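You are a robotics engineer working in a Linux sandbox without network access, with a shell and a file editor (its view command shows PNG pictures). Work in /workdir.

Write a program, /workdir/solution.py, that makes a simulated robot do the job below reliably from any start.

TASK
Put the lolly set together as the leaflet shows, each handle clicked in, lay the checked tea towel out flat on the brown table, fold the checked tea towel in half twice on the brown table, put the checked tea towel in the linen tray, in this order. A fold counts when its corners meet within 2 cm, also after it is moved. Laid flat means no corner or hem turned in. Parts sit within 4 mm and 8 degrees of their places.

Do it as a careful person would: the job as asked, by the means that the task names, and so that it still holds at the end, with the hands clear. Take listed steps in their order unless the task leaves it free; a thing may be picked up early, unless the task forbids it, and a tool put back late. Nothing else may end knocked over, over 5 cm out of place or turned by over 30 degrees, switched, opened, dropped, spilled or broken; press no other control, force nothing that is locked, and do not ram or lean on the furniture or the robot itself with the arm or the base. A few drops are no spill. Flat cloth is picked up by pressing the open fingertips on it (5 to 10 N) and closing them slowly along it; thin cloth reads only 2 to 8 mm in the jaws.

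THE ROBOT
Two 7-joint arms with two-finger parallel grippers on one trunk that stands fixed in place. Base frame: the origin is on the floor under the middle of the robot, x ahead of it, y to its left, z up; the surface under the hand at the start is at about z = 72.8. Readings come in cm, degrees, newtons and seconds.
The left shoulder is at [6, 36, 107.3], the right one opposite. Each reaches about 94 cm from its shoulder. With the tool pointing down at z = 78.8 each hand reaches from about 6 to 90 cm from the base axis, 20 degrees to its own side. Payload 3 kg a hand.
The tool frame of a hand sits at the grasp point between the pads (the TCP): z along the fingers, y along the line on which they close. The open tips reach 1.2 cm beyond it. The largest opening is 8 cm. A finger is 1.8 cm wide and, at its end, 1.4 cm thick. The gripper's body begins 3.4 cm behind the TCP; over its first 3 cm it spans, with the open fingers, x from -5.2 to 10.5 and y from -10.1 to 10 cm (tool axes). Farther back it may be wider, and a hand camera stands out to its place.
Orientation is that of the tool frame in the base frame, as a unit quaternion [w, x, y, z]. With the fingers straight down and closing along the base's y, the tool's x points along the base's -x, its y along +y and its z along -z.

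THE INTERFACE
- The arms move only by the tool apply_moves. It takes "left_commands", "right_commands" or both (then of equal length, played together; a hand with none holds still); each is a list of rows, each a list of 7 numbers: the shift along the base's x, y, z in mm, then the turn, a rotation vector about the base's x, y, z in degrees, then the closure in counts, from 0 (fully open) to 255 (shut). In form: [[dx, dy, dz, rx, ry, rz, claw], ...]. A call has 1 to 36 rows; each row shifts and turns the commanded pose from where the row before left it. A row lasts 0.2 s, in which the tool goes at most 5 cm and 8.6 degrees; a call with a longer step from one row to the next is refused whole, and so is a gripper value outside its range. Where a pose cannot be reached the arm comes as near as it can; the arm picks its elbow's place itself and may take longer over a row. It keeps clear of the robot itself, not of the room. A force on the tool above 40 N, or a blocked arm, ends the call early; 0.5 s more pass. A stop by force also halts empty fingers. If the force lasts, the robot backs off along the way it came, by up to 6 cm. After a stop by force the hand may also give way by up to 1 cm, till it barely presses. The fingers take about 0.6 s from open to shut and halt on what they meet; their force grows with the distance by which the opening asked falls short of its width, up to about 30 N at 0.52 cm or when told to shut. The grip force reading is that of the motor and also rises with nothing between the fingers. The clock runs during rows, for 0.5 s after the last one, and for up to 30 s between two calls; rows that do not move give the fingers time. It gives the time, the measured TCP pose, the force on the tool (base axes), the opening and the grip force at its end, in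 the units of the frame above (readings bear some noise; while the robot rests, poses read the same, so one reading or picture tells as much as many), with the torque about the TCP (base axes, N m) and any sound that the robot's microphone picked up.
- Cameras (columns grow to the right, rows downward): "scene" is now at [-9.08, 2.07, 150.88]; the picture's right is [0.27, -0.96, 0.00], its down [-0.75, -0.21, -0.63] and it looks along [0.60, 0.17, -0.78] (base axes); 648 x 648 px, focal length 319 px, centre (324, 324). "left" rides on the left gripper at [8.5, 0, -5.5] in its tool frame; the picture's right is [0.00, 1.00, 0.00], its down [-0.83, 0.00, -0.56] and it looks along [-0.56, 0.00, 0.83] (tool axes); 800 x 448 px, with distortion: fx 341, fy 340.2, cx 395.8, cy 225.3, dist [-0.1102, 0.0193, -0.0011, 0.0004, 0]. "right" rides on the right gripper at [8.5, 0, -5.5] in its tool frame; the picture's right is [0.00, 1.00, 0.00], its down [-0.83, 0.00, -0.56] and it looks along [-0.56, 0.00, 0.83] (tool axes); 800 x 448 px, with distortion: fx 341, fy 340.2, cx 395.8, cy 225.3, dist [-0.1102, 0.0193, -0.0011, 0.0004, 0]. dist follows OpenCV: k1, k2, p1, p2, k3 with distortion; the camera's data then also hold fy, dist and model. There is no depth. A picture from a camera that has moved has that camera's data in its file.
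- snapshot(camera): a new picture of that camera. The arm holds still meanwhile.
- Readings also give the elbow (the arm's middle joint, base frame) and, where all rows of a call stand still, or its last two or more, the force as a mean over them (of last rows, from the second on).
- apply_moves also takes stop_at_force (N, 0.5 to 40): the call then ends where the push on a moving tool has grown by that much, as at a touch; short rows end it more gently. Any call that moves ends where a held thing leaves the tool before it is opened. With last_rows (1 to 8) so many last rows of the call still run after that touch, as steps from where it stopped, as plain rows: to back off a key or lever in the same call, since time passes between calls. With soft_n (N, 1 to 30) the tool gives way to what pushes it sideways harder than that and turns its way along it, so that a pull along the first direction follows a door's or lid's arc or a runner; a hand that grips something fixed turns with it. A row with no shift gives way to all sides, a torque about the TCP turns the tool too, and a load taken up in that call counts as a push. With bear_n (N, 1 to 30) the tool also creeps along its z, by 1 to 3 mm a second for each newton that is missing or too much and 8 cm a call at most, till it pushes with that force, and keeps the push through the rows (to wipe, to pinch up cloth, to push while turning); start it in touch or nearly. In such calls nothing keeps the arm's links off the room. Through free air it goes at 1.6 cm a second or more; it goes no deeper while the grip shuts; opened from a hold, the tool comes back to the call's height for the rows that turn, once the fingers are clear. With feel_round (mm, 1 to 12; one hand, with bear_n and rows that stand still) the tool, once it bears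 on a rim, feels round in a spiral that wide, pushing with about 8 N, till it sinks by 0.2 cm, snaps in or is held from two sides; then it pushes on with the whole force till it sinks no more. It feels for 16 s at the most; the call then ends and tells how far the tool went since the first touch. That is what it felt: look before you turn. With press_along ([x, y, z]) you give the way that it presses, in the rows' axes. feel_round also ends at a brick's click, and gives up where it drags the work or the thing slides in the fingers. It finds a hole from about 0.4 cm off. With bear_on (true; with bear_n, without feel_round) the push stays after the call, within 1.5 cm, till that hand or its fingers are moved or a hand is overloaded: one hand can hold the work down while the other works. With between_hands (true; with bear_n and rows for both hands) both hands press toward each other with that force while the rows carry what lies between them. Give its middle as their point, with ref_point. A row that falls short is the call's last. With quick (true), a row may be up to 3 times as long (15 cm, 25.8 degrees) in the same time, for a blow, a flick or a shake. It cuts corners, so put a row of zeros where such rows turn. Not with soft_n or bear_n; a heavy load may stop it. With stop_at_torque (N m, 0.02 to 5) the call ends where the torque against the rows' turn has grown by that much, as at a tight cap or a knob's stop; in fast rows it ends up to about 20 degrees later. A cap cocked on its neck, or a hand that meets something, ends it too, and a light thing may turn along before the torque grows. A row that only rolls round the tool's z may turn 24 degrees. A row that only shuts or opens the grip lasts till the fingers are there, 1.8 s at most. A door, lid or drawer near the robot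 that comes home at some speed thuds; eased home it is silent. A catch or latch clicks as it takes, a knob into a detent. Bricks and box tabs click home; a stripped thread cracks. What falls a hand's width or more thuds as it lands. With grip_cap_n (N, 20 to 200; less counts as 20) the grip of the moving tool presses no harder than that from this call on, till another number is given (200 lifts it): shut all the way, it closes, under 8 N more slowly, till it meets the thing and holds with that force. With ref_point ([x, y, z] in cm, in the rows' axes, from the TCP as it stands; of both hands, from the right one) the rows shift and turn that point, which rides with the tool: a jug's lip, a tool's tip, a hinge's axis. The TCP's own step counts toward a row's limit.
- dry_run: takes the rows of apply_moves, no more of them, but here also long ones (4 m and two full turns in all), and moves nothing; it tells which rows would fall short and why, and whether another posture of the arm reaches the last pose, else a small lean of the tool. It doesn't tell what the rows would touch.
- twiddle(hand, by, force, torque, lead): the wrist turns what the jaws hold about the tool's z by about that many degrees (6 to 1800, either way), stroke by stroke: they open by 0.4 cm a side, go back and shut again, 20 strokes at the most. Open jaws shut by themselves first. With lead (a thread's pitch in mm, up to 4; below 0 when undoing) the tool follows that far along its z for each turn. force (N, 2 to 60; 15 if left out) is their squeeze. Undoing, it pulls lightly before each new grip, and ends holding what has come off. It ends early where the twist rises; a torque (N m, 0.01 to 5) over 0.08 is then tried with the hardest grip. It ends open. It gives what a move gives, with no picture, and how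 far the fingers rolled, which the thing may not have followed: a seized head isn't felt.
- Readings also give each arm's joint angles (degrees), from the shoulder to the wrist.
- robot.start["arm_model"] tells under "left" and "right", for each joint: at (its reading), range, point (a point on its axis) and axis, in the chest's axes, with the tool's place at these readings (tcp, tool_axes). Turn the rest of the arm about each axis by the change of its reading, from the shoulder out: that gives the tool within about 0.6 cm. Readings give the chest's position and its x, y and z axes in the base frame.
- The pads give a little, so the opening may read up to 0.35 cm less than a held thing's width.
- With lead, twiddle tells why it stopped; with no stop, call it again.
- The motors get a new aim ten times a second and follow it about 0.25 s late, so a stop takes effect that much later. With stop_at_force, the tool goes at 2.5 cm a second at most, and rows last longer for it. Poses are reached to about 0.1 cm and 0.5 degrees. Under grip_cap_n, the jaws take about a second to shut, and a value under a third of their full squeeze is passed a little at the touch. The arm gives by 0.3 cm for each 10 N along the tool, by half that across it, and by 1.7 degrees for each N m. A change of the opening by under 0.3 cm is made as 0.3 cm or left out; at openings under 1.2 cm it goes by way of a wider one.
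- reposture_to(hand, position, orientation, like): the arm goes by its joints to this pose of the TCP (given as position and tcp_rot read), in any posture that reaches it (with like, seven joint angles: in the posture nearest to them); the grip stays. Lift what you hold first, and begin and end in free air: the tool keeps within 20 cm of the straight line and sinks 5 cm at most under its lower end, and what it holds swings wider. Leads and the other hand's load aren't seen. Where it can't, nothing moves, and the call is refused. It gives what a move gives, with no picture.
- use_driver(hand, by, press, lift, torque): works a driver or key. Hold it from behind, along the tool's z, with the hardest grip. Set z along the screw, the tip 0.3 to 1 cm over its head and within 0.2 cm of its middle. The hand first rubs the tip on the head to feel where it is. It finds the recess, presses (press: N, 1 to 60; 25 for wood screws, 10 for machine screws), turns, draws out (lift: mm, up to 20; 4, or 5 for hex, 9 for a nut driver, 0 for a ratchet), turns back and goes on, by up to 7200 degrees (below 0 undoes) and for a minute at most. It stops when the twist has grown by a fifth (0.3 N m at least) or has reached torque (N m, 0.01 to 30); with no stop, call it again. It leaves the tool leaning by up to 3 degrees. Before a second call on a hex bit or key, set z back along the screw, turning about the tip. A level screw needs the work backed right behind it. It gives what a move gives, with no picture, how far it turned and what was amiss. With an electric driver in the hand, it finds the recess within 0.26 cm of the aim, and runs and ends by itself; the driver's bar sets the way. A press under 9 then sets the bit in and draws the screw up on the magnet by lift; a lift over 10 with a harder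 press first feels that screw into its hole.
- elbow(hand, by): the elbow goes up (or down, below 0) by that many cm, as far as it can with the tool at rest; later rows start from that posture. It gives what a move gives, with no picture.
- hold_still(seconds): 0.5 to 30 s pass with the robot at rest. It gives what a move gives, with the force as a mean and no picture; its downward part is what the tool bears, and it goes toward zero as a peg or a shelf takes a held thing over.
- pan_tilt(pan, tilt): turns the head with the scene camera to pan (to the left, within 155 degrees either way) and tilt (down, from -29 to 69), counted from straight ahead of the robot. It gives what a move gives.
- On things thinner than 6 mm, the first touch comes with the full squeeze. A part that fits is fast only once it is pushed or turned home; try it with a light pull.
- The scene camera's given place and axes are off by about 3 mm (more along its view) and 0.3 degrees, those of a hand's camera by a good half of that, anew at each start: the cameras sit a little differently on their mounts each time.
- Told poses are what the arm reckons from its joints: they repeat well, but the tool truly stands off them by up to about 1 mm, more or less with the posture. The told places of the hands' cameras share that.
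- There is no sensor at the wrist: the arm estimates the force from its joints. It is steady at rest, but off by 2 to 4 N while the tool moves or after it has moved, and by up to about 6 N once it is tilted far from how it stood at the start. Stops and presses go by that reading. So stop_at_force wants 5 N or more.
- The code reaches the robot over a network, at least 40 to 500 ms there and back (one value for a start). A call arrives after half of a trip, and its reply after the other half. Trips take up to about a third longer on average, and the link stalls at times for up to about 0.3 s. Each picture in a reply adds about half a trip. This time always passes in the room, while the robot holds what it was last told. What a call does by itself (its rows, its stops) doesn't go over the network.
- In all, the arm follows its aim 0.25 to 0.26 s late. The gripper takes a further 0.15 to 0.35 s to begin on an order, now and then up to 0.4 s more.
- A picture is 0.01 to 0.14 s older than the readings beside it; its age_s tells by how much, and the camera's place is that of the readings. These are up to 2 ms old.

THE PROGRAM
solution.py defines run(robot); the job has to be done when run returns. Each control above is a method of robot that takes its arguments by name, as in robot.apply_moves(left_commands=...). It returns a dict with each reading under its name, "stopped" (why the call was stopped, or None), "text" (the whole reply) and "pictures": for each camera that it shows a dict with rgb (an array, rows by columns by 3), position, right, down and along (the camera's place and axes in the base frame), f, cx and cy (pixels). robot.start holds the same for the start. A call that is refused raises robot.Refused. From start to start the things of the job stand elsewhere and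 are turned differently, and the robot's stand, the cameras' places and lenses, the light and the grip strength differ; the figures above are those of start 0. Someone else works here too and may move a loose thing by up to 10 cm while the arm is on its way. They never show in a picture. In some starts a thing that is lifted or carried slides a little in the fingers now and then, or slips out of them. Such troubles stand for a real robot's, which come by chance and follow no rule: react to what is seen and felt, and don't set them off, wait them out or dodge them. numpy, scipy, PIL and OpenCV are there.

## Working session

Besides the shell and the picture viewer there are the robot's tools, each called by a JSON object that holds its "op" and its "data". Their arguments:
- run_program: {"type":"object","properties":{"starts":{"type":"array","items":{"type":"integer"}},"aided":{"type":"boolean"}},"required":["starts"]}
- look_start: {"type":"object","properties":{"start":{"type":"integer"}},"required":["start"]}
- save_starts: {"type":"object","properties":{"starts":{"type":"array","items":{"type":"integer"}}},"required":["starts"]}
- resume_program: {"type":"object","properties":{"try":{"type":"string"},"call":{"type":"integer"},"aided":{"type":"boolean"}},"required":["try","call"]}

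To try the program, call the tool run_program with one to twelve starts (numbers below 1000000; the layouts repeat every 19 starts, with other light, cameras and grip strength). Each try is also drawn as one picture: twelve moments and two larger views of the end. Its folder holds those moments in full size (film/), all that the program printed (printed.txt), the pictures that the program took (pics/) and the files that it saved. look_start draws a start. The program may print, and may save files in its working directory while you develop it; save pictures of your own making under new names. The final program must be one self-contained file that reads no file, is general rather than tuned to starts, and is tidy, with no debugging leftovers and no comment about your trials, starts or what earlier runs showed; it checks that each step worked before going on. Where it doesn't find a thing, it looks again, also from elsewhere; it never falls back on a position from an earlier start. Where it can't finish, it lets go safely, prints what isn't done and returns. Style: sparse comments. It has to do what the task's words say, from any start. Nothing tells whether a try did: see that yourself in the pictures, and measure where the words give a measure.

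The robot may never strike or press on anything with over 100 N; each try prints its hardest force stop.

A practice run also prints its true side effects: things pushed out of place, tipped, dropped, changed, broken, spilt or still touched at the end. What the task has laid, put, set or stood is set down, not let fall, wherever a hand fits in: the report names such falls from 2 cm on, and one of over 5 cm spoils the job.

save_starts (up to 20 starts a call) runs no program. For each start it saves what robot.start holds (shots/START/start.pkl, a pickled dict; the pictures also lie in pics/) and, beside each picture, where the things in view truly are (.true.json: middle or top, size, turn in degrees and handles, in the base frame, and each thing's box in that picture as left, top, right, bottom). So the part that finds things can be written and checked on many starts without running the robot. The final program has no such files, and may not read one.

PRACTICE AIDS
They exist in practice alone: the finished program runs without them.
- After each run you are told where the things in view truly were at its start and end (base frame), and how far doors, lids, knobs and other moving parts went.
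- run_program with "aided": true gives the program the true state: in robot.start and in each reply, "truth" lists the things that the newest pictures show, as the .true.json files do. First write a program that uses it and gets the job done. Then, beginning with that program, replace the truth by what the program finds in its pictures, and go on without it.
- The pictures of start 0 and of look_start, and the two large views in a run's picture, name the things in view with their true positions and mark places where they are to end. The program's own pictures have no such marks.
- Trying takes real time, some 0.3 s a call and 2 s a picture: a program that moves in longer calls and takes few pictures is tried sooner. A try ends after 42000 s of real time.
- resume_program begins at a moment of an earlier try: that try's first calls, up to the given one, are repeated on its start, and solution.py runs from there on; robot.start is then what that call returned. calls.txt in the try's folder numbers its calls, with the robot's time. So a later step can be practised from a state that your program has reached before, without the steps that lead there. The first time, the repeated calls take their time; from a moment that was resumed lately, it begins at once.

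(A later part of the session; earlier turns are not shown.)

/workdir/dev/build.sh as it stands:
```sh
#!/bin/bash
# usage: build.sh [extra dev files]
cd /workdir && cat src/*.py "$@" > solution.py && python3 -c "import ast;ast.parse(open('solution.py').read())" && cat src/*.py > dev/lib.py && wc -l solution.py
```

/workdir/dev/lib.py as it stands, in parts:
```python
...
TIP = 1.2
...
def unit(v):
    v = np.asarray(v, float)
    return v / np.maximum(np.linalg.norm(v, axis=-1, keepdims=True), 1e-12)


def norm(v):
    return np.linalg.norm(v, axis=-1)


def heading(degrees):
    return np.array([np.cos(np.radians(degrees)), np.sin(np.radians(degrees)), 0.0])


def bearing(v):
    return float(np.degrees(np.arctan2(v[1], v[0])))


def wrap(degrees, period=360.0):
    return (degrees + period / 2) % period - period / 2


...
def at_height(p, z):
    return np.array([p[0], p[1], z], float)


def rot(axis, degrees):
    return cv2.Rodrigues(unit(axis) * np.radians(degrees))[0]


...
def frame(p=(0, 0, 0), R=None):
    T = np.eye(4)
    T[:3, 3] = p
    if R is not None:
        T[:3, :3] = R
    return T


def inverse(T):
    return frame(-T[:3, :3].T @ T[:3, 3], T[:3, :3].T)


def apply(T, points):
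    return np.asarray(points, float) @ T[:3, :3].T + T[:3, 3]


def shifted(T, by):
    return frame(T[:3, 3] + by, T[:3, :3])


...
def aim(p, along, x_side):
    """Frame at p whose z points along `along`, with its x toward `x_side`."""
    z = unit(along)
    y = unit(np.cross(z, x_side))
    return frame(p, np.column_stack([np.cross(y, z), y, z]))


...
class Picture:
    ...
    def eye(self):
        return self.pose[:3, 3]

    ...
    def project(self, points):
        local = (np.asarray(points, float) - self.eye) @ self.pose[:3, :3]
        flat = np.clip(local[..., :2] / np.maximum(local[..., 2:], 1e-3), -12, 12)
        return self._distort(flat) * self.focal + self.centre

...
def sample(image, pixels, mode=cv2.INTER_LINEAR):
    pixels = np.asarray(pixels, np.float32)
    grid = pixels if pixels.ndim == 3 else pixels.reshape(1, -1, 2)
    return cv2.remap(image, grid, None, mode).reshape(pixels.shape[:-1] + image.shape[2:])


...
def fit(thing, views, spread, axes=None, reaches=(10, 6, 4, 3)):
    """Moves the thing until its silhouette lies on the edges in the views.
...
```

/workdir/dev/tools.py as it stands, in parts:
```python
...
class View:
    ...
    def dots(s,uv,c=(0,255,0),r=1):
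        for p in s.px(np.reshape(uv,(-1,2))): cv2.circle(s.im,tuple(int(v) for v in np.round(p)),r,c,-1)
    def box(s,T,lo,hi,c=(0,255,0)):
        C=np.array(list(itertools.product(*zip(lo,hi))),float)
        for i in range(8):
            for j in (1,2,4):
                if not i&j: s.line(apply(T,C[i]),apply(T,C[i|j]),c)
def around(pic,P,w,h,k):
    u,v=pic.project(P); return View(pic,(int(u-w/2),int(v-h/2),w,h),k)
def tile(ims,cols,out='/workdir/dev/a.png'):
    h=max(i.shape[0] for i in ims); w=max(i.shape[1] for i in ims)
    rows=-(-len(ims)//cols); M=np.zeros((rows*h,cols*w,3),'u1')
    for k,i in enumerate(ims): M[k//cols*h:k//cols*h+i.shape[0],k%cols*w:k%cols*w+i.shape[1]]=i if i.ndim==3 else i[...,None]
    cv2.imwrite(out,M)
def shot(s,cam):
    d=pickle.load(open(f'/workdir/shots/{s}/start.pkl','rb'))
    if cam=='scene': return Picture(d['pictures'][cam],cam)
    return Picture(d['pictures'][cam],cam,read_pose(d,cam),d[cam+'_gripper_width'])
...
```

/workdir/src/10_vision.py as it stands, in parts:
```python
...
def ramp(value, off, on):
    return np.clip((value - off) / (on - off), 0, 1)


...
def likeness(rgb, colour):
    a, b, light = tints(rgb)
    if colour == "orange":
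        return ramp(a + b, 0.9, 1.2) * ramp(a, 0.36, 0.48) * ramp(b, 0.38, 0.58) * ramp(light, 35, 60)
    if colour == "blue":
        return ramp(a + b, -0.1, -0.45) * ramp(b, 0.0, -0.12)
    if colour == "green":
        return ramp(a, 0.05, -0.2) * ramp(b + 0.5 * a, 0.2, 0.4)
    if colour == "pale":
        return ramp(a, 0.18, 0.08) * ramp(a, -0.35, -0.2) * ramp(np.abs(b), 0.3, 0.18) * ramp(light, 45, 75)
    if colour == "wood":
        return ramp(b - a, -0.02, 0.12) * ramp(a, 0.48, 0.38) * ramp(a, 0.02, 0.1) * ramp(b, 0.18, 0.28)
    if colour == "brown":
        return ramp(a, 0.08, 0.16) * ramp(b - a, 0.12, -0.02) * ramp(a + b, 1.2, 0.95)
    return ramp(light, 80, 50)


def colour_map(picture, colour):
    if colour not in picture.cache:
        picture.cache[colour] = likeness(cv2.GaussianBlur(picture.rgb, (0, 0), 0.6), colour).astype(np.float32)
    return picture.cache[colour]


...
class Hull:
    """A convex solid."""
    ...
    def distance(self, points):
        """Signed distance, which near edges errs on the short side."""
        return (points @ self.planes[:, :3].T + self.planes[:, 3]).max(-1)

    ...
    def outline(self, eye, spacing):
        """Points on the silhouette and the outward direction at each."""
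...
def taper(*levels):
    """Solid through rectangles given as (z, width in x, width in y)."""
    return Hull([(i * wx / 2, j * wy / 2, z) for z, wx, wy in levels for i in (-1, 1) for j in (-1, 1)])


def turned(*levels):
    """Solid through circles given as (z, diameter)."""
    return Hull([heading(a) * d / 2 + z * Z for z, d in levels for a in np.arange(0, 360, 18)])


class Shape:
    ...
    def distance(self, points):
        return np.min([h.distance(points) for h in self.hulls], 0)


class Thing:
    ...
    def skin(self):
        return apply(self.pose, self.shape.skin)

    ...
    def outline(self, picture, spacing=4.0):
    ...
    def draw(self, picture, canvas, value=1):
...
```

View /workdir/dev/a.png

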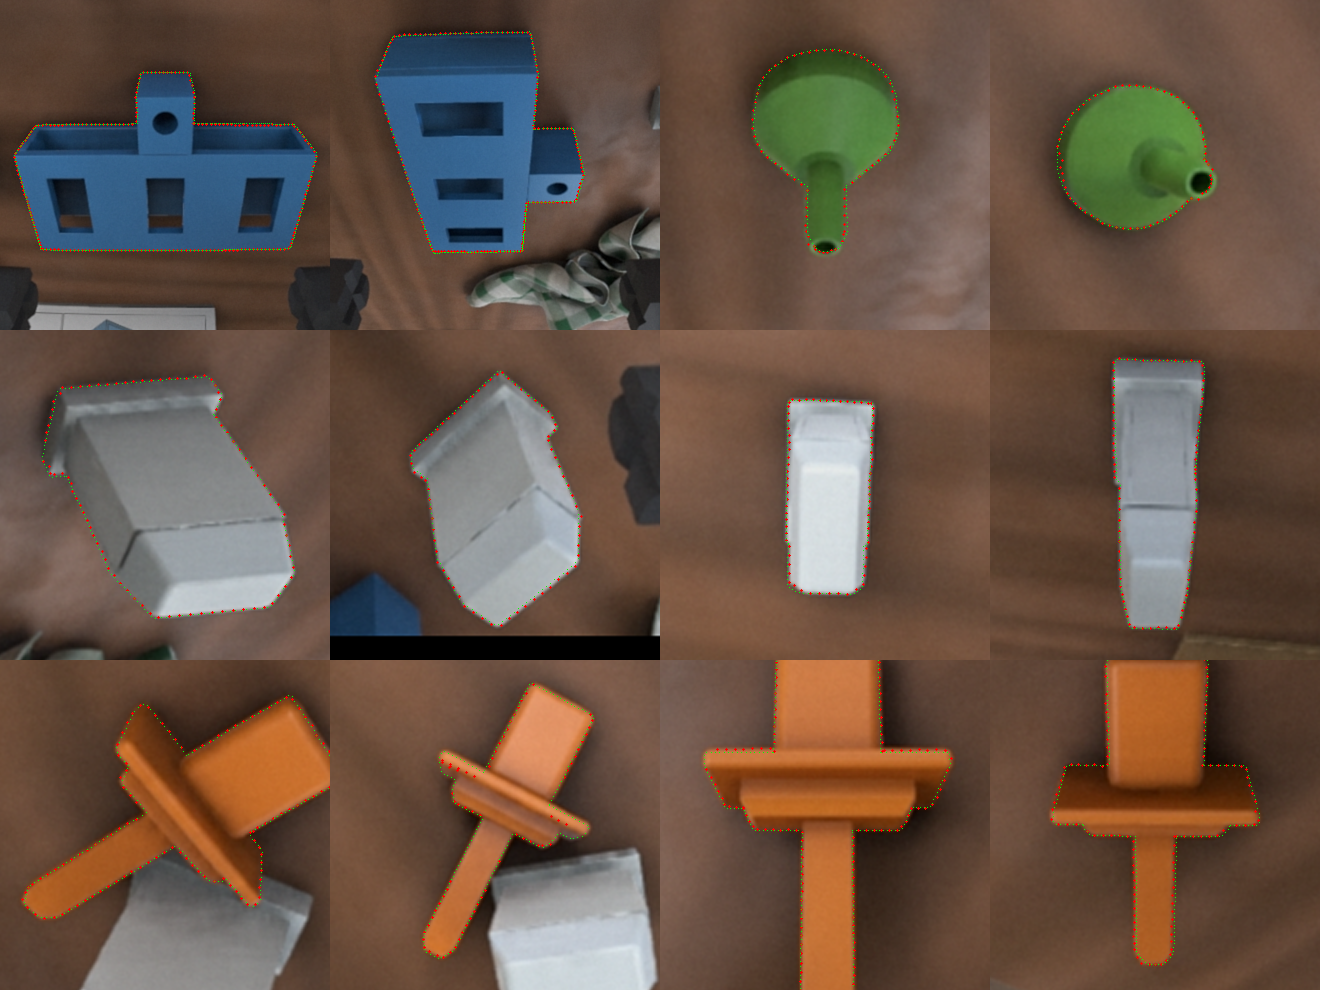

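```bash
cd /workdir && cat > src/12_models.py <<'EOF'
def rounded(wx, wy, cut, *heights):
    return Hull([(i * (wx / 2 - a), j * (wy / 2 - cut + a), z)
                 for i in (-1, 1) for j in (-1, 1) for a in (0, cut) for z in heights])


# The parts have z up as they sit in the finished set, and x across their thin side.
MOULD = Shape("mould", "pale",
              [taper((0, 1.4, 3.1), (1.6, 2.0, 4.0), (6.4, 2.0, 4.0)), taper((6.4, 2.7, 4.7), (7.2, 2.7, 4.7))],
              [rot(Y, 180), rot(Y, 86), rot(X, 86), np.eye(3)])
HANDLE = Shape("handle", "orange",
               [taper((0, 0.28, 0.5), (0.4, 0.28, 1.0), (4.4, 0.28, 1.0)),
                taper((4.38, 1.15, 3.1), (4.68, 1.45, 3.4), (5.1, 1.45, 3.4)),
                taper((5.1, 2.66, 4.64), (5.38, 2.66, 4.64)), rounded(0.86, 2.18, 0.18, 5.38, 8.5)],
               [rot(Y, 106), rot(Y, 77), rot(X, 111), rot(X, 68)])
FUNNEL = Shape("funnel", "green",
               [turned((0, 0.78), (0.4, 1.1), (2.5, 1.1)), turned((2.45, 1.65), (4.42, 4.22), (5.4, 4.22))],
               [rot(Y, 180), rot(Y, 69), rot(Y, 90)])
STAND = Shape("stand", "blue", [box((-8.2, -3.6, 0), (8.2, 3.6, 4.2)), box((-1.4, 3.6, 0), (1.4, 6.8, 4.2))], grain=0.9)
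BLOCK = Shape("block", "wood", [taper((0, 16.4, 5.2), (3.0, 16.4, 5.2))], grain=0.9)
TRAY = Shape("tray", "wood", [rounded(31.0, 23.0, 1.0, 0, 3.5)], grain=1.5)
LEAFLET = Shape("leaflet", "pale", [taper((0, 19.3, 42.0), (26.5, 0.3, 42.0))], grain=2.0)
TABLE = Shape("table", "brown", [box((0, -64, -3), (70, 64, 0))], grain=30.0)
TABLE_HEIGHT = 72.8
TRAY_FLOOR = 0.6

SEATS = ([(MOULD, frame((x, 0, 0.4))) for x in (-5.6, 0, 5.6)]
         + [(HANDLE, frame((x, 0, 2.5))) for x in (-5.6, 0, 5.6)]
         + [(FUNNEL, frame((0, 5.4, 1.8)))])

PAD = Shape("pad", "black", [Hull([(s * x, y, z) for s in (-1, 1) for y in (0.0, 1.02)
                                   for x, z in ((0.8, -0.56), (0.8, 0.95), (0.7, 1.14), (0.52, 1.22))])])
FINGER = Shape("finger", "pale",
               [box((-0.88, 0, -0.58), (0.88, 1.42, TIP)),
                Hull([(s * x, y, z) for s in (-1, 1) for x, y, z in (
                    (0.9, 0.9, -0.5), (0.9, 1.6, -0.5), (1.05, 2.65, -2.5), (1.05, 1.5, -4.0), (1.05, 2.65, -4.0))])])
GRIPPER = Shape("gripper", "pale",
                [taper((-3.4, 3.9, 20.0), (-5.0, 4.2, 20.5), (-10.0, 4.8, 20.2)),
                 box((-5.2, -1.8, -7.6), (-2.0, 1.8, -4.5)),
                 Hull([(x, y, z) for y in (-1.1, 1.1) for x, z in ((7.6, -6.1), (9.35, -4.9), (10.6, -6.7), (8.8, -7.9))]),
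                 Hull([(x, y, z + dz) for y in (-0.5, 0.5) for dz in (-0.6, 0.6) for x, z in ((2, -8.8), (8.5, -6.7))]),
                 rounded(9.2, 9.2, 2.7, -10.0, -28.0)], grain=1.0)


def fingers(tool, opening, shape=FINGER):
    return [Thing(shape, tool @ frame(R=rot(Z, turn)) @ frame(opening / 2 * Y)) for turn in (0, 180)]


def hand_parts(tool, opening):
    return fingers(tool, opening) + [Thing(GRIPPER, tool)]


def clearance(parts, points, enough=3.0):
    """Distance between solids and a cloud of points, up to `enough`."""
    for part in parts:
        local = apply(inverse(part.pose), points)
        for hull in part.shape.hulls:
            reach = max(enough, 0.0)
            near = ((local > hull.corners.min(0) - reach) & (local < hull.corners.max(0) + reach)).all(1)
            if near.any():
                enough = min(enough, float(hull.distance(local[near]).min()))
    return enough


def skin_of(things):
    return np.vstack([t.skin for t in things])


EOF
python3 - <<'EOF'
s=open('/workdir/src/10_vision.py').read()
a=s.index('    if colour == "pale":'); b=s.index('    if colour == "wood":')
s=s[:a]+'''    if colour == "pale":
        return ramp(a, 0.18, 0.08) * ramp(a + b, -0.65, -0.4) * ramp(b - a, 0.3, 0.18) * ramp(light, 45, 75)
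    if colour == "check":
        return ramp(b - a, 0.12, 0.2) * ramp(a, -0.04, -0.09) * ramp(b + a, 0.25, 0.15) * ramp(b, -0.06, -0.01)
    if colour == "cloth":
        return ramp(a, 0.17, 0.09) * ramp(b + a, 0.36, 0.24) * ramp(b, -0.2, -0.12) * ramp(light, 25, 45)
'''+s[b:]
s=s.replace("ramp(a, 0.08, 0.16) * ramp(b - a, 0.12, -0.02) * ramp(a + b, 1.2, 0.95)","ramp(a, 0.1, 0.2) * ramp(b - a, 0.12, 0.02) * ramp(a - b, 0.24, 0.16) * ramp(a + b, 1.2, 0.95)")
open('/workdir/src/10_vision.py','w').write(s)
EOF
cat > src/16_world.py <<'EOF'
# ---------------------------------------------------------------- finding things

class Plan:
    """A level grid, on which pictures are laid out as if seen from above."""

    def __init__(self, origin, xs, ys, cell):
        self.origin, self.cell, self.corner = origin, cell, np.array([xs[0], ys[0]], float)
        columns, rows = np.meshgrid(np.arange(round((xs[1] - xs[0]) / cell)), np.arange(round((ys[1] - ys[0]) / cell)))
        self.points = self.place(np.stack([columns, rows], -1))

    def place(self, cells):
        flat = np.asarray(cells, float) * self.cell + self.corner
        return apply(self.origin, np.concatenate([flat, np.zeros_like(flat[..., :1])], -1))

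    def cells(self, points):
        return (apply(inverse(self.origin), points)[..., :2] - self.corner) / self.cell

    def lay(self, picture, image, height=0.0):
        return sample(image, picture.project(self.points + height * Z))


def disc(radius):
    size = 2 * max(int(round(radius)), 0) + 1
    return cv2.getStructuringElement(cv2.MORPH_ELLIPSE, (size, size))


def morph(mask, operation, radius):
    return cv2.morphologyEx(mask.astype(np.uint8), operation, disc(radius)) > 0


def largest(mask, weights=None):
    labels, count = ndimage.label(mask)
    if not count:
        return mask
    return labels == 1 + np.argmax(ndimage.sum_labels(mask if weights is None else weights, labels, 1 + np.arange(count)))


def cells_of(mask):
    return np.argwhere(mask)[:, ::-1].astype(np.float32)


def rectangle(points):
    """Middle, direction of the long side, length and width of the least rectangle round the points."""
    middle, (a, b), turn = cv2.minAreaRect(np.ascontiguousarray(points[:, :2], np.float32))
    return at_height(middle, points[:, 2].mean()), wrap(turn if a >= b else turn + 90, 180), max(a, b), min(a, b)


def find_table(picture, z):
    plan = Plan(frame(z * Z), (10, 135), (-105, 105), 0.5)
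    brown = cv2.GaussianBlur(plan.lay(picture, colour_map(picture, "brown")), (0, 0), 1.5) > 0.5
    top = largest(morph(brown, cv2.MORPH_OPEN, 3))
    if top.sum() < 4000:
        return None
    points = plan.place(cells_of(top))
    middle, turn, _, _ = rectangle(points)
    ahead = heading(wrap(turn + 90, 180))
    front = middle + ahead * (np.percentile((points - middle) @ ahead, 0.2) + 1.5)
    table = Thing(TABLE, aim(front, Z, ahead))
    fit(table, [(picture, ())], (2, 2, 0, 0, 0, 2))
    return table


def find_tray(picture, table):
    plan = Plan(table.pose, (0, 70), (-68, 68), 0.5)
    wood = largest(morph(plan.lay(picture, colour_map(picture, "wood"), 2.5) > 0.5, cv2.MORPH_OPEN, 3))
    if wood.sum() < 1600:
        return None
    middle, turn, _, _ = rectangle(plan.place(cells_of(wood)))
    tray = Thing(TRAY, frame(middle, rot(Z, turn)))
    return tray if fit(tray, [(picture, hiders(picture))], (2, 2, 0, 0, 0, 5)) > 0.4 else None


def find_leaflet(picture, table):
    plan = Plan(table.pose, (25, 66), (-64, 64), 0.5)
    covered = (plan.lay(picture, colour_map(picture, "pale")) > 0.5) & ~(plan.lay(picture, towel_map(picture)) > 0.5)
    sheet = largest(morph(morph(covered, cv2.MORPH_CLOSE, 1), cv2.MORPH_OPEN, 1))
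    lines = np.flatnonzero(sheet.any(1))
    if len(lines) < 40:
        return None
    foot = plan.place(np.column_stack([sheet[lines].argmax(1), lines]))
    on_line = max((np.abs((foot - a) @ np.cross(unit(b - a), Z)) < 0.6 for a, b in zip(foot, foot[25:])), key=np.sum)
    first, last = foot[on_line][[0, -1]]
    along = unit(last - first)
    leaflet = Thing(LEAFLET, aim(last - 21 * along + 9.65 * np.cross(along, Z), Z, np.cross(along, Z)))
    fit(leaflet, [(picture, ())], (1, 1, 0, 0, 0, 2), reaches=(5, 3))
    return leaflet


def hiders(picture, things=()):
    return list(things) + ([] if picture.tool is None else fingers(picture.tool, picture.opening))


def shadow(picture, things, grow=2):
    canvas = np.zeros((picture.height, picture.width), np.uint8)
    for thing in things:
        thing.draw(picture, canvas)
    return morph(canvas, cv2.MORPH_DILATE, grow)


def towel_map(picture):
    """Pixels of the checked cloth, told from other pale things by its green stripes."""
    if "towel" not in picture.cache:
        per_cm = picture.focal[0] / max(1.3 * (picture.eye[2] - TABLE_HEIGHT), 10.0)
        stripes = morph(colour_map(picture, "check") > 0.5, cv2.MORPH_OPEN, 0.2 * per_cm)
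        woven = largest(morph(stripes, cv2.MORPH_CLOSE, 2.2 * per_cm))
        woven &= woven.sum() > 25 * per_cm ** 2
        near = ndimage.distance_transform_edt(~woven) < 3.2 * per_cm if woven.any() else woven
        picture.cache["towel"] = (largest(near & (colour_map(picture, "cloth") > 0.5)) | woven).astype(np.float32)
    return picture.cache["towel"]


def evidence(picture, colour, known):
    """Per pixel: above 0 where it speaks for a thing of that colour, below 0 where against it."""
    alike = colour_map(picture, colour)
    covering = np.max([colour_map(picture, c) for c in ("orange", "blue", "green", "pale", "wood")], 0)
    votes = alike - 0.3 * (1 - alike) - 1.5 * (1 - covering)
    votes[towel_map(picture) > 0.5] = -0.6
    taken = shadow(picture, [t for t in known if t.shape.colour == colour or t.shape is LEAFLET], 1)
    votes[taken] = np.minimum(votes[taken], 0.0)
    votes[shadow(picture, hiders(picture))] = 0.0
    return votes


def find(shape, pictures, table, known):
    """The best match for one more thing of this shape resting on the table, or None."""
    maps = [evidence(p, shape.colour, known) for p in pictures]

    def votes(points):
        seen = np.array([sample(m, p.project(points)) for p, m in zip(pictures, maps)])
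        return seen.sum(0) / np.maximum((seen != 0).sum(0), 2)

    plan = Plan(table.pose, (0, 62), (-64, 64), 0.6)
    rough = np.max([votes(plan.points + z * Z) for z in (0.8, 1.6, 2.6)], 0)
    spots = plan.points[rough > 0.25]
    for other in known:
        spots = spots[other.distance(spots + Z) > 0.3]
    if not len(spots):
        return None
    spots = spots[::1 + len(spots) // 900]
    probe = shape.skin[::1 + len(shape.skin) // 50]
    probe = shape.middle + 0.9 * (probe - shape.middle)
    guesses = []
    for rest in shape.rests:
        poses = [frame(R=rot(Z, yaw)) @ rest for yaw in range(0, 360, 12)]
        scores = np.array([votes(spots[:, None] + apply(pose, probe)).mean(1) for pose in poses])
        for _ in range(3):
            turn, spot = np.unravel_index(scores.argmax(), scores.shape)
            guesses.append((scores[turn, spot], shifted(poses[turn], spots[spot])))
            scores[:, norm(spots - spots[spot]) < 3] = -9
    best, top = None, 0.0
    for score, pose in guesses:
        if score > max(g[0] for g in guesses) - 0.35:
            thing = Thing(shape, pose)
            share = fit(thing, [(p, hiders(p, known)) for p in pictures if p.tool is not None],
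                        (0.6, 0.6, 0.3, 0, 0, 8), reaches=(7, 5, 3, 3))
            filled = votes(apply(thing.pose, probe)).mean()
            if share > 0.4 and filled > 0.25 and share + filled > top:
                best, top = thing, share + filled
    return best


EOF
dev/build.sh; cd dev; cat > m3.py <<'EOF'
from tools import *
ims=[];LAY={}
for s in range(19):
    p=shot(s,'scene'); t0=time.time(); tb=find_table(p,72.8); tr=find_tray(p,tb); lf=find_leaflet(p,tb)
    d=lambda t:None if t is None else np.round([*t.middle[:2],bearing(t.pose[:3,0])],1).tolist()
    if s in(3,5,12,13,14,15) or tr is None or lf is None: print(s,d(tb),d(tr),d(lf),round(time.time()-t0,2))
    LAY[s]=[None if t is None else t.pose for t in (tb,tr,lf)]
    v=around(p,tb.middle-8*X,int(1.6*p.focal[0]),int(.75*p.focal[0]),400/int(1.6*p.focal[0]))
    for t in (tb,tr,lf):
        if t: v.dots(p.project(apply(t.pose,t.outline(p,2)[0])),(0,255,0),0)
    v.dots(cv2.findContours((towel_map(p)>.5).astype('u1'),0,1)[0][0][:,0],(0,0,255),0)
    ims.append(v.im)
tile(ims,4); pickle.dump(LAY,open('lay.pkl','wb'))
EOF
python3 m3.py
```

```text
812 solution.py
1 [52.1, -1.3, -0.4] [71.5, 45.5, 9.0] None 0.17
2 [54.5, -6.5, -15.4] [57.6, 46.4, -26.5] None 0.14
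3 [52.4, -4.1, 0.1] [52.9, 55.7, -6.7] None 0.14
5 [64.2, -11.3, -11.0] [69.6, 43.4, -28.2] [83.1, -39.8, -9.7] 0.14
10 [68.7, 13.0, 6.1] [51.8, 74.9, 31.3] None 0.14
12 [73.1, -12.8, -12.0] [75.5, 31.4, -31.0] [93.0, -49.4, -12.8] 0.15
13 [67.8, 5.3, -1.3] [60.9, 61.0, -5.2] [96.2, -15.9, 17.9] 0.15
14 [50.4, 1.9, 4.5] [69.4, 23.0, 71.0] None 0.14
15 [74.2, -21.4, -13.4] [73.9, 35.6, 2.3] [90.4, -44.3, -14.2] 0.15
16 [52.3, 6.4, 0.3] None [84.3, -48.3, -21.0] 0.15
17 [53.0, 5.9, -0.0] [54.8, 61.1, 20.4] None 0.14
```

View /workdir/dev/a.png

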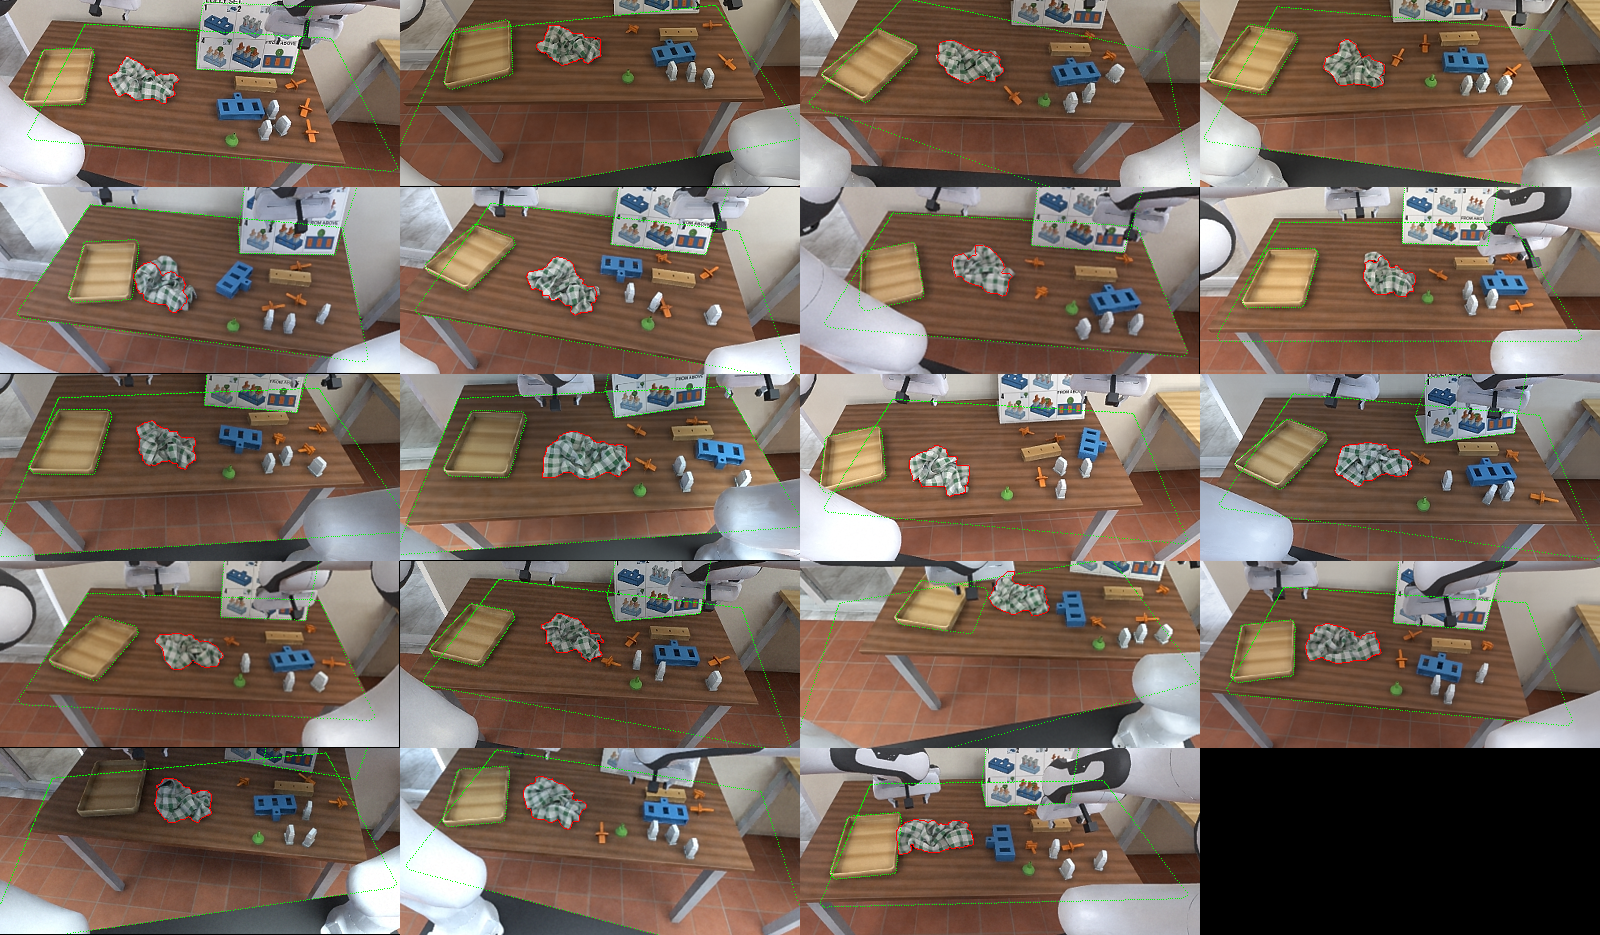

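```bash
cd /workdir && ls . src dev runs shots | head -120 && wc -l src/*.py && cat src/00_core.py src/05_rig.py
```

```text
.:
dev
pics
runs
shots
solution.py
src
start0

dev:
a.png
b.png
build.sh
lay.pkl
lib.py
m1.py
m2.py
m3.py
mont.py
tools.py
x1.py
x2.py
xt.py

runs:
002_start1
003_start5
004_start5
005_start5
006_start3
007_start9
008_start5
009_start5
010_start5
011_start5

shots:
0
1
10
11
12
13
14
15
16
17
18
2
3
4
5
6
7
8
9

src:
00_core.py
05_rig.py
10_vision.py
12_models.py
14_fit.py
16_world.py
  247 src/00_core.py
   97 src/05_rig.py
  154 src/10_vision.py
   67 src/12_models.py
   86 src/14_fit.py
  161 src/16_world.py
  812 total
"""Assembles the lolly set, then spreads the tea towel, folds it twice and lays it in the tray.

Lengths are in cm and angles in degrees; poses are 4x4 matrices in the base frame.
"""
import itertools

import cv2
import numpy as np
from scipy import ndimage, optimize
from scipy.spatial import ConvexHull
from scipy.spatial.transform import Rotation

HANDS = ("left", "right")
OTHER = {"left": "right", "right": "left"}
SIDE = {"left": 1.0, "right": -1.0}
X, Y, Z = np.eye(3)
OPEN = 8.0
TIP = 1.2


class Failure(Exception):
    """A step did not work."""


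# ---------------------------------------------------------------- geometry

def unit(v):
    v = np.asarray(v, float)
    return v / np.maximum(np.linalg.norm(v, axis=-1, keepdims=True), 1e-12)


def norm(v):
    return np.linalg.norm(v, axis=-1)


def heading(degrees):
    return np.array([np.cos(np.radians(degrees)), np.sin(np.radians(degrees)), 0.0])


def bearing(v):
    return float(np.degrees(np.arctan2(v[1], v[0])))


def wrap(degrees, period=360.0):
    return (degrees + period / 2) % period - period / 2


def angle_between(a, b):
    return float(np.degrees(np.arccos(np.clip(unit(a) @ unit(b), -1, 1))))


def at_height(p, z):
    return np.array([p[0], p[1], z], float)


def rot(axis, degrees):
    return cv2.Rodrigues(unit(axis) * np.radians(degrees))[0]


def rotvec(R):
    return Rotation.from_matrix(R).as_rotvec(degrees=True)


def frame(p=(0, 0, 0), R=None):
    T = np.eye(4)
    T[:3, 3] = p
    if R is not None:
        T[:3, :3] = R
    return T


def inverse(T):
    return frame(-T[:3, :3].T @ T[:3, 3], T[:3, :3].T)


def apply(T, points):
    return np.asarray(points, float) @ T[:3, :3].T + T[:3, 3]


def shifted(T, by):
    return frame(T[:3, 3] + by, T[:3, :3])


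def backed(T, by):
    return shifted(T, -by * T[:3, 2])


def twist(v):
    """Small motion from three shifts and a rotation vector."""
    return frame(v[:3], cv2.Rodrigues(np.radians(np.asarray(v[3:6], float)))[0])


def aim(p, along, x_side):
    """Frame at p whose z points along `along`, with its x toward `x_side`."""
    z = unit(along)
    y = unit(np.cross(z, x_side))
    return frame(p, np.column_stack([np.cross(y, z), y, z]))


def down(p, yaw=0.0, lean=0.0):
    """Tool pointing down with its camera at the back of `yaw`; `lean` swings the tips forward."""
    ahead = heading(yaw)
    c, s = np.cos(np.radians(lean)), np.sin(np.radians(lean))
    return aim(p, s * ahead - c * Z, -c * ahead - s * Z)


def gap(A, B):
    return float(norm(A[:3, 3] - B[:3, 3])), float(norm(rotvec(A[:3, :3] @ B[:3, :3].T)))


def blend(A, B, share):
    turn = rotvec(B[:3, :3] @ A[:3, :3].T) * share
    return frame(A[:3, 3] + share * (B[:3, 3] - A[:3, 3]), cv2.Rodrigues(np.radians(turn))[0] @ A[:3, :3])


# ---------------------------------------------------------------- pictures

class Picture:
    def __init__(self, data, camera, tool=None, opening=OPEN):
        self.rgb = np.ascontiguousarray(data["rgb"])
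        self.camera, self.tool, self.opening = camera, tool, opening
        self.told = aim(data["position"], data["along"], data["right"])
        self.pose = self.told
        self.focal = np.array([data["f"], data.get("fy", data["f"])], float)
        self.centre = np.array([data["cx"], data["cy"]], float) - 0.5
        self.dist = np.array(data.get("dist", np.zeros(5)), float)
        self.height, self.width = self.rgb.shape[:2]
        self.cache = {}

    @property
    def eye(self):
        return self.pose[:3, 3]

    def _distort(self, n):
        k1, k2, p1, p2, _ = self.dist
        x, y = n[..., 0], n[..., 1]
        r2 = np.minimum(x * x + y * y, 4.0)
        gain = 1 + k1 * r2 + k2 * r2 * r2
        return np.stack([x * gain + 2 * p1 * x * y + p2 * (r2 + 2 * x * x),
                         y * gain + p1 * (r2 + 2 * y * y) + 2 * p2 * x * y], -1)

    def depth(self, points):
        return (np.asarray(points, float) - self.eye) @ self.pose[:3, 2]

    def project(self, points):
        local = (np.asarray(points, float) - self.eye) @ self.pose[:3, :3]
        flat = np.clip(local[..., :2] / np.maximum(local[..., 2:], 1e-3), -12, 12)
        return self._distort(flat) * self.focal + self.centre

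    def rays(self, pixels):
        seen = (np.asarray(pixels, float) - self.centre) / self.focal
        n = seen.copy()
        for _ in range(12 if self.dist.any() else 0):
            n += seen - self._distort(n)
        return unit(np.concatenate([n, np.ones_like(n[..., :1])], -1) @ self.pose[:3, :3].T)

    def on_plane(self, pixels, point, normal=Z):
        rays = self.rays(pixels)
        return self.eye + rays * (((point - self.eye) @ normal) / (rays @ normal))[..., None]

    def on_level(self, pixels, z):
        return self.on_plane(pixels, z * Z)

    def inside(self, pixels, margin=0):
        u, v = pixels[..., 0], pixels[..., 1]
        return (u >= margin) & (v >= margin) & (u <= self.width - 1 - margin) & (v <= self.height - 1 - margin)


def sample(image, pixels, mode=cv2.INTER_LINEAR):
    pixels = np.asarray(pixels, np.float32)
    grid = pixels if pixels.ndim == 3 else pixels.reshape(1, -1, 2)
    return cv2.remap(image, grid, None, mode).reshape(pixels.shape[:-1] + image.shape[2:])


def triangulate(eyes, rays):
    """The point nearest to all rays, and its greatest distance from one."""
    across = [np.eye(3) - np.outer(r, r) for r in rays]
    point = np.linalg.lstsq(sum(across), sum(a @ e for a, e in zip(across, eyes)), rcond=None)[0]
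    return point, max(norm(a @ (point - e)) for a, e in zip(across, eyes))


# ---------------------------------------------------------------- arms

class Arm:
    """Kinematics of one arm, for choosing poses and postures that it reaches with ease."""

    def __init__(self, start, hand):
        model = start["arm_model"][hand]
        chest = frame(start["chest position"], np.array(start["chest axes"]).T)
        self.zero = np.array(model["at"], float)
        self.low, self.high = np.array(model["range"], float).T
        self.points = apply(chest, model["point"])
        self.axes = unit(np.array(model["axis"]) @ chest[:3, :3].T)
        self.tool = read_pose(start, hand)
        self.shoulder = self.points[0]
        self.rest = self.zero * [0, 0, 0, 1, 0, 1, 0]
        self.skews = np.array([np.cross(np.eye(3), a) for a in self.axes])

    def forward(self, joints):
        turns = np.radians(np.atleast_2d(joints) - self.zero)
        R, p = np.tile(np.eye(3), (len(turns), 1, 1)), np.zeros((len(turns), 3))
        points, axes = [], []
        for turn, point, axis, K in zip(turns.T[..., None, None], self.points, self.axes, self.skews):
            points.append(R @ point + p)
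            axes.append(R @ axis)
            R = R @ (np.eye(3) + np.sin(turn) * K + (1 - np.cos(turn)) * (K @ K))
            p = points[-1] - R @ point
        return R @ self.tool[:3, 3] + p, R @ self.tool[:3, :3], np.stack(points, 1), np.stack(axes, 1)

    def solve(self, poses, seed=None, rounds=40):
        """Joint angles for each pose and their distance from the limits (below 0: out of reach)."""
        poses = np.asarray(poses).reshape(-1, 4, 4)
        if seed is None:
            q = np.tile(self.rest, (len(poses), 1))
            out = poses[:, :3, 3] - self.shoulder
            q[:, 0] = np.degrees(np.arctan2(out[:, 1], out[:, 0])) * np.sign(self.axes[0, 2])
            _, R, _, axes = self.forward(q)
            quat = Rotation.from_matrix(poses[:, :3, :3] @ R.transpose(0, 2, 1)).as_quat()
            roll = 2 * np.degrees(np.arctan2((quat[:, :3] * axes[:, 6]).sum(1), quat[:, 3]))
            middle = (self.low[6] + self.high[6]) / 2
            q[:, 6] = middle + wrap(roll - middle)
        else:
            q = np.broadcast_to(seed, (len(poses), 7)).astype(float)
        for k in range(rounds + 1):
            p, R, points, axes = self.forward(q)
            turn = Rotation.from_matrix(poses[:, :3, :3] @ R.transpose(0, 2, 1)).as_rotvec()
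            error = np.hstack([(poses[:, :3, 3] - p) / 40, turn])
            if k == rounds:
                break
            J = np.concatenate([np.cross(axes, p[:, None] - points) / 40, axes], 2).transpose(0, 2, 1)
            ease = (self.rest - q) * [0, 0, 0.3, 0, 0.03, 0, 0]
            ease += 0.5 * (np.maximum(self.low + 25 - q, 0) - np.maximum(q - self.high + 25, 0))
            ease = np.radians(ease)[..., None] * (k < rounds - 6)
            step = ease + J.transpose(0, 2, 1) @ np.linalg.solve(
                J @ J.transpose(0, 2, 1) + 0.002 * np.eye(6), error[..., None] - J @ ease)
            step = np.degrees(step[..., 0])
            q = np.clip(q + step / np.maximum(np.abs(step).max(1, keepdims=True) / 20, 1), self.low, self.high)
        slack = np.minimum(q - self.low, self.high - q)
        slack[:, 3] = np.minimum(slack[:, 3], q[:, 3] - 30)
        return q, np.where(norm(error) < 0.004, slack.min(1), -1.0 - 100 * norm(error))


def read_pose(reply, hand):
    w, x, y, z = reply[hand + "_tcp_rot"]
    return frame(reply[hand + "_position"], Rotation.from_quat([x, y, z, w]).as_matrix())


class Rig:
    """The robot, driven by absolute poses."""

    def __init__(self, robot):
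        self.robot = robot
        self.state = robot.start
        self.arms = {h: Arm(robot.start, h) for h in HANDS}
        self.asked = {h: OPEN for h in HANDS}
        self.mounts = {c: np.eye(4) for c in HANDS + ("scene",)}

    def pose(self, hand):
        return read_pose(self.state, hand)

    def place(self, hand):
        return np.array(self.state[hand + "_position"], float)

    def opening(self, hand):
        return float(self.state[hand + "_gripper_width"])

    def force(self, hand):
        return np.array(self.state[hand + "_wrist_force"], float)

    def joints(self, hand):
        return np.array(self.state[hand + "_joint angles"], float)

    def look(self, camera):
        data = self.robot.snapshot(camera=camera)["pictures"][camera]
        if camera == "scene":
            picture = Picture(data, camera)
        else:
            picture = Picture(data, camera, self.pose(camera), self.opening(camera))
        picture.pose = picture.told @ self.mounts[camera]
        return picture

    def row(self, hand, shift=(0, 0, 0), turn=(0, 0, 0)):
        claw = float(np.clip(255 * (1 - self.asked[hand] / OPEN), 0, 255))
        return [*(10.0 * float(s) for s in shift), *map(float, turn), claw]

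    def send(self, rows, **options):
        self.state = self.robot.apply_moves(**{h + "_commands": r for h, r in rows.items()}, **options)
        return self.state["stopped"]

    def play(self, tracks, **options):
        """Runs through one pose a row for each hand; returns why it stopped early, or None."""
        count = len(next(iter(tracks.values())))
        for first in range(0, count, 36):
            rows = {}
            for hand, track in tracks.items():
                now, rows[hand] = self.pose(hand), []
                for goal in track[first:first + 36]:
                    shift, turn = goal[:3, 3] - now[:3, 3], rotvec(goal[:3, :3] @ now[:3, :3].T)
                    share = 1 / max(1, norm(shift) / 4.95, norm(turn) / 8.55)
                    rows[hand].append(self.row(hand, shift * share, turn * share))
                    now = blend(now, goal, share)
            stopped = self.send(rows, **options)
            if stopped:
                return stopped
        return None

    def move_both(self, goals, speed=4.0, turn=8.0, settle=0, **options):
        """Straight moves through each hand's list of poses, in step with each other."""
        ways = {h: [self.pose(h)] + (g if isinstance(g, list) else [g]) for h, g in goals.items()}
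        tracks = {h: [] for h in ways}
        for leg in range(len(next(iter(ways.values()))) - 1):
            spans = np.array([gap(way[leg], way[leg + 1]) for way in ways.values()])
            count = max(1, int(np.ceil((spans / [speed, turn]).max())))
            for hand, way in ways.items():
                tracks[hand] += [blend(way[leg], way[leg + 1], (k + 1) / count) for k in range(count)]
        return self.play({h: t + t[-1:] * settle for h, t in tracks.items()}, **options)

    def move(self, hand, goal, **options):
        return self.move_both({hand: goal}, **options)

    def grip(self, hands, width, wait=1, **options):
        hands = [hands] if isinstance(hands, str) else hands
        for hand in hands:
            self.asked[hand] = width
        self.send({h: [self.row(h)] * (1 + wait) for h in hands}, **options)
        return self.opening(hands[0])

    def rest(self, seconds=0.5):
        self.state = self.robot.hold_still(seconds=seconds)

    def reposture(self, hand, goal, joints=None):
        if joints is None:
            joints = self.arms[hand].solve(goal)[0][0]
        x, y, z, w = Rotation.from_matrix(goal[:3, :3]).as_quat().tolist()
        self.state = self.robot.reposture_to(hand=hand, position=goal[:3, 3].tolist(),
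                                             orientation=[w, x, y, z], like=joints.tolist())

    def turn_head(self, point):
        eye = self.robot.start["pictures"]["scene"]["position"]
        line = np.asarray(point) - eye
        tilt = np.degrees(np.arctan2(-line[2], norm(line[:2])))
        self.state = self.robot.pan_tilt(pan=bearing(line), tilt=float(np.clip(tilt, -25, 65)))
```

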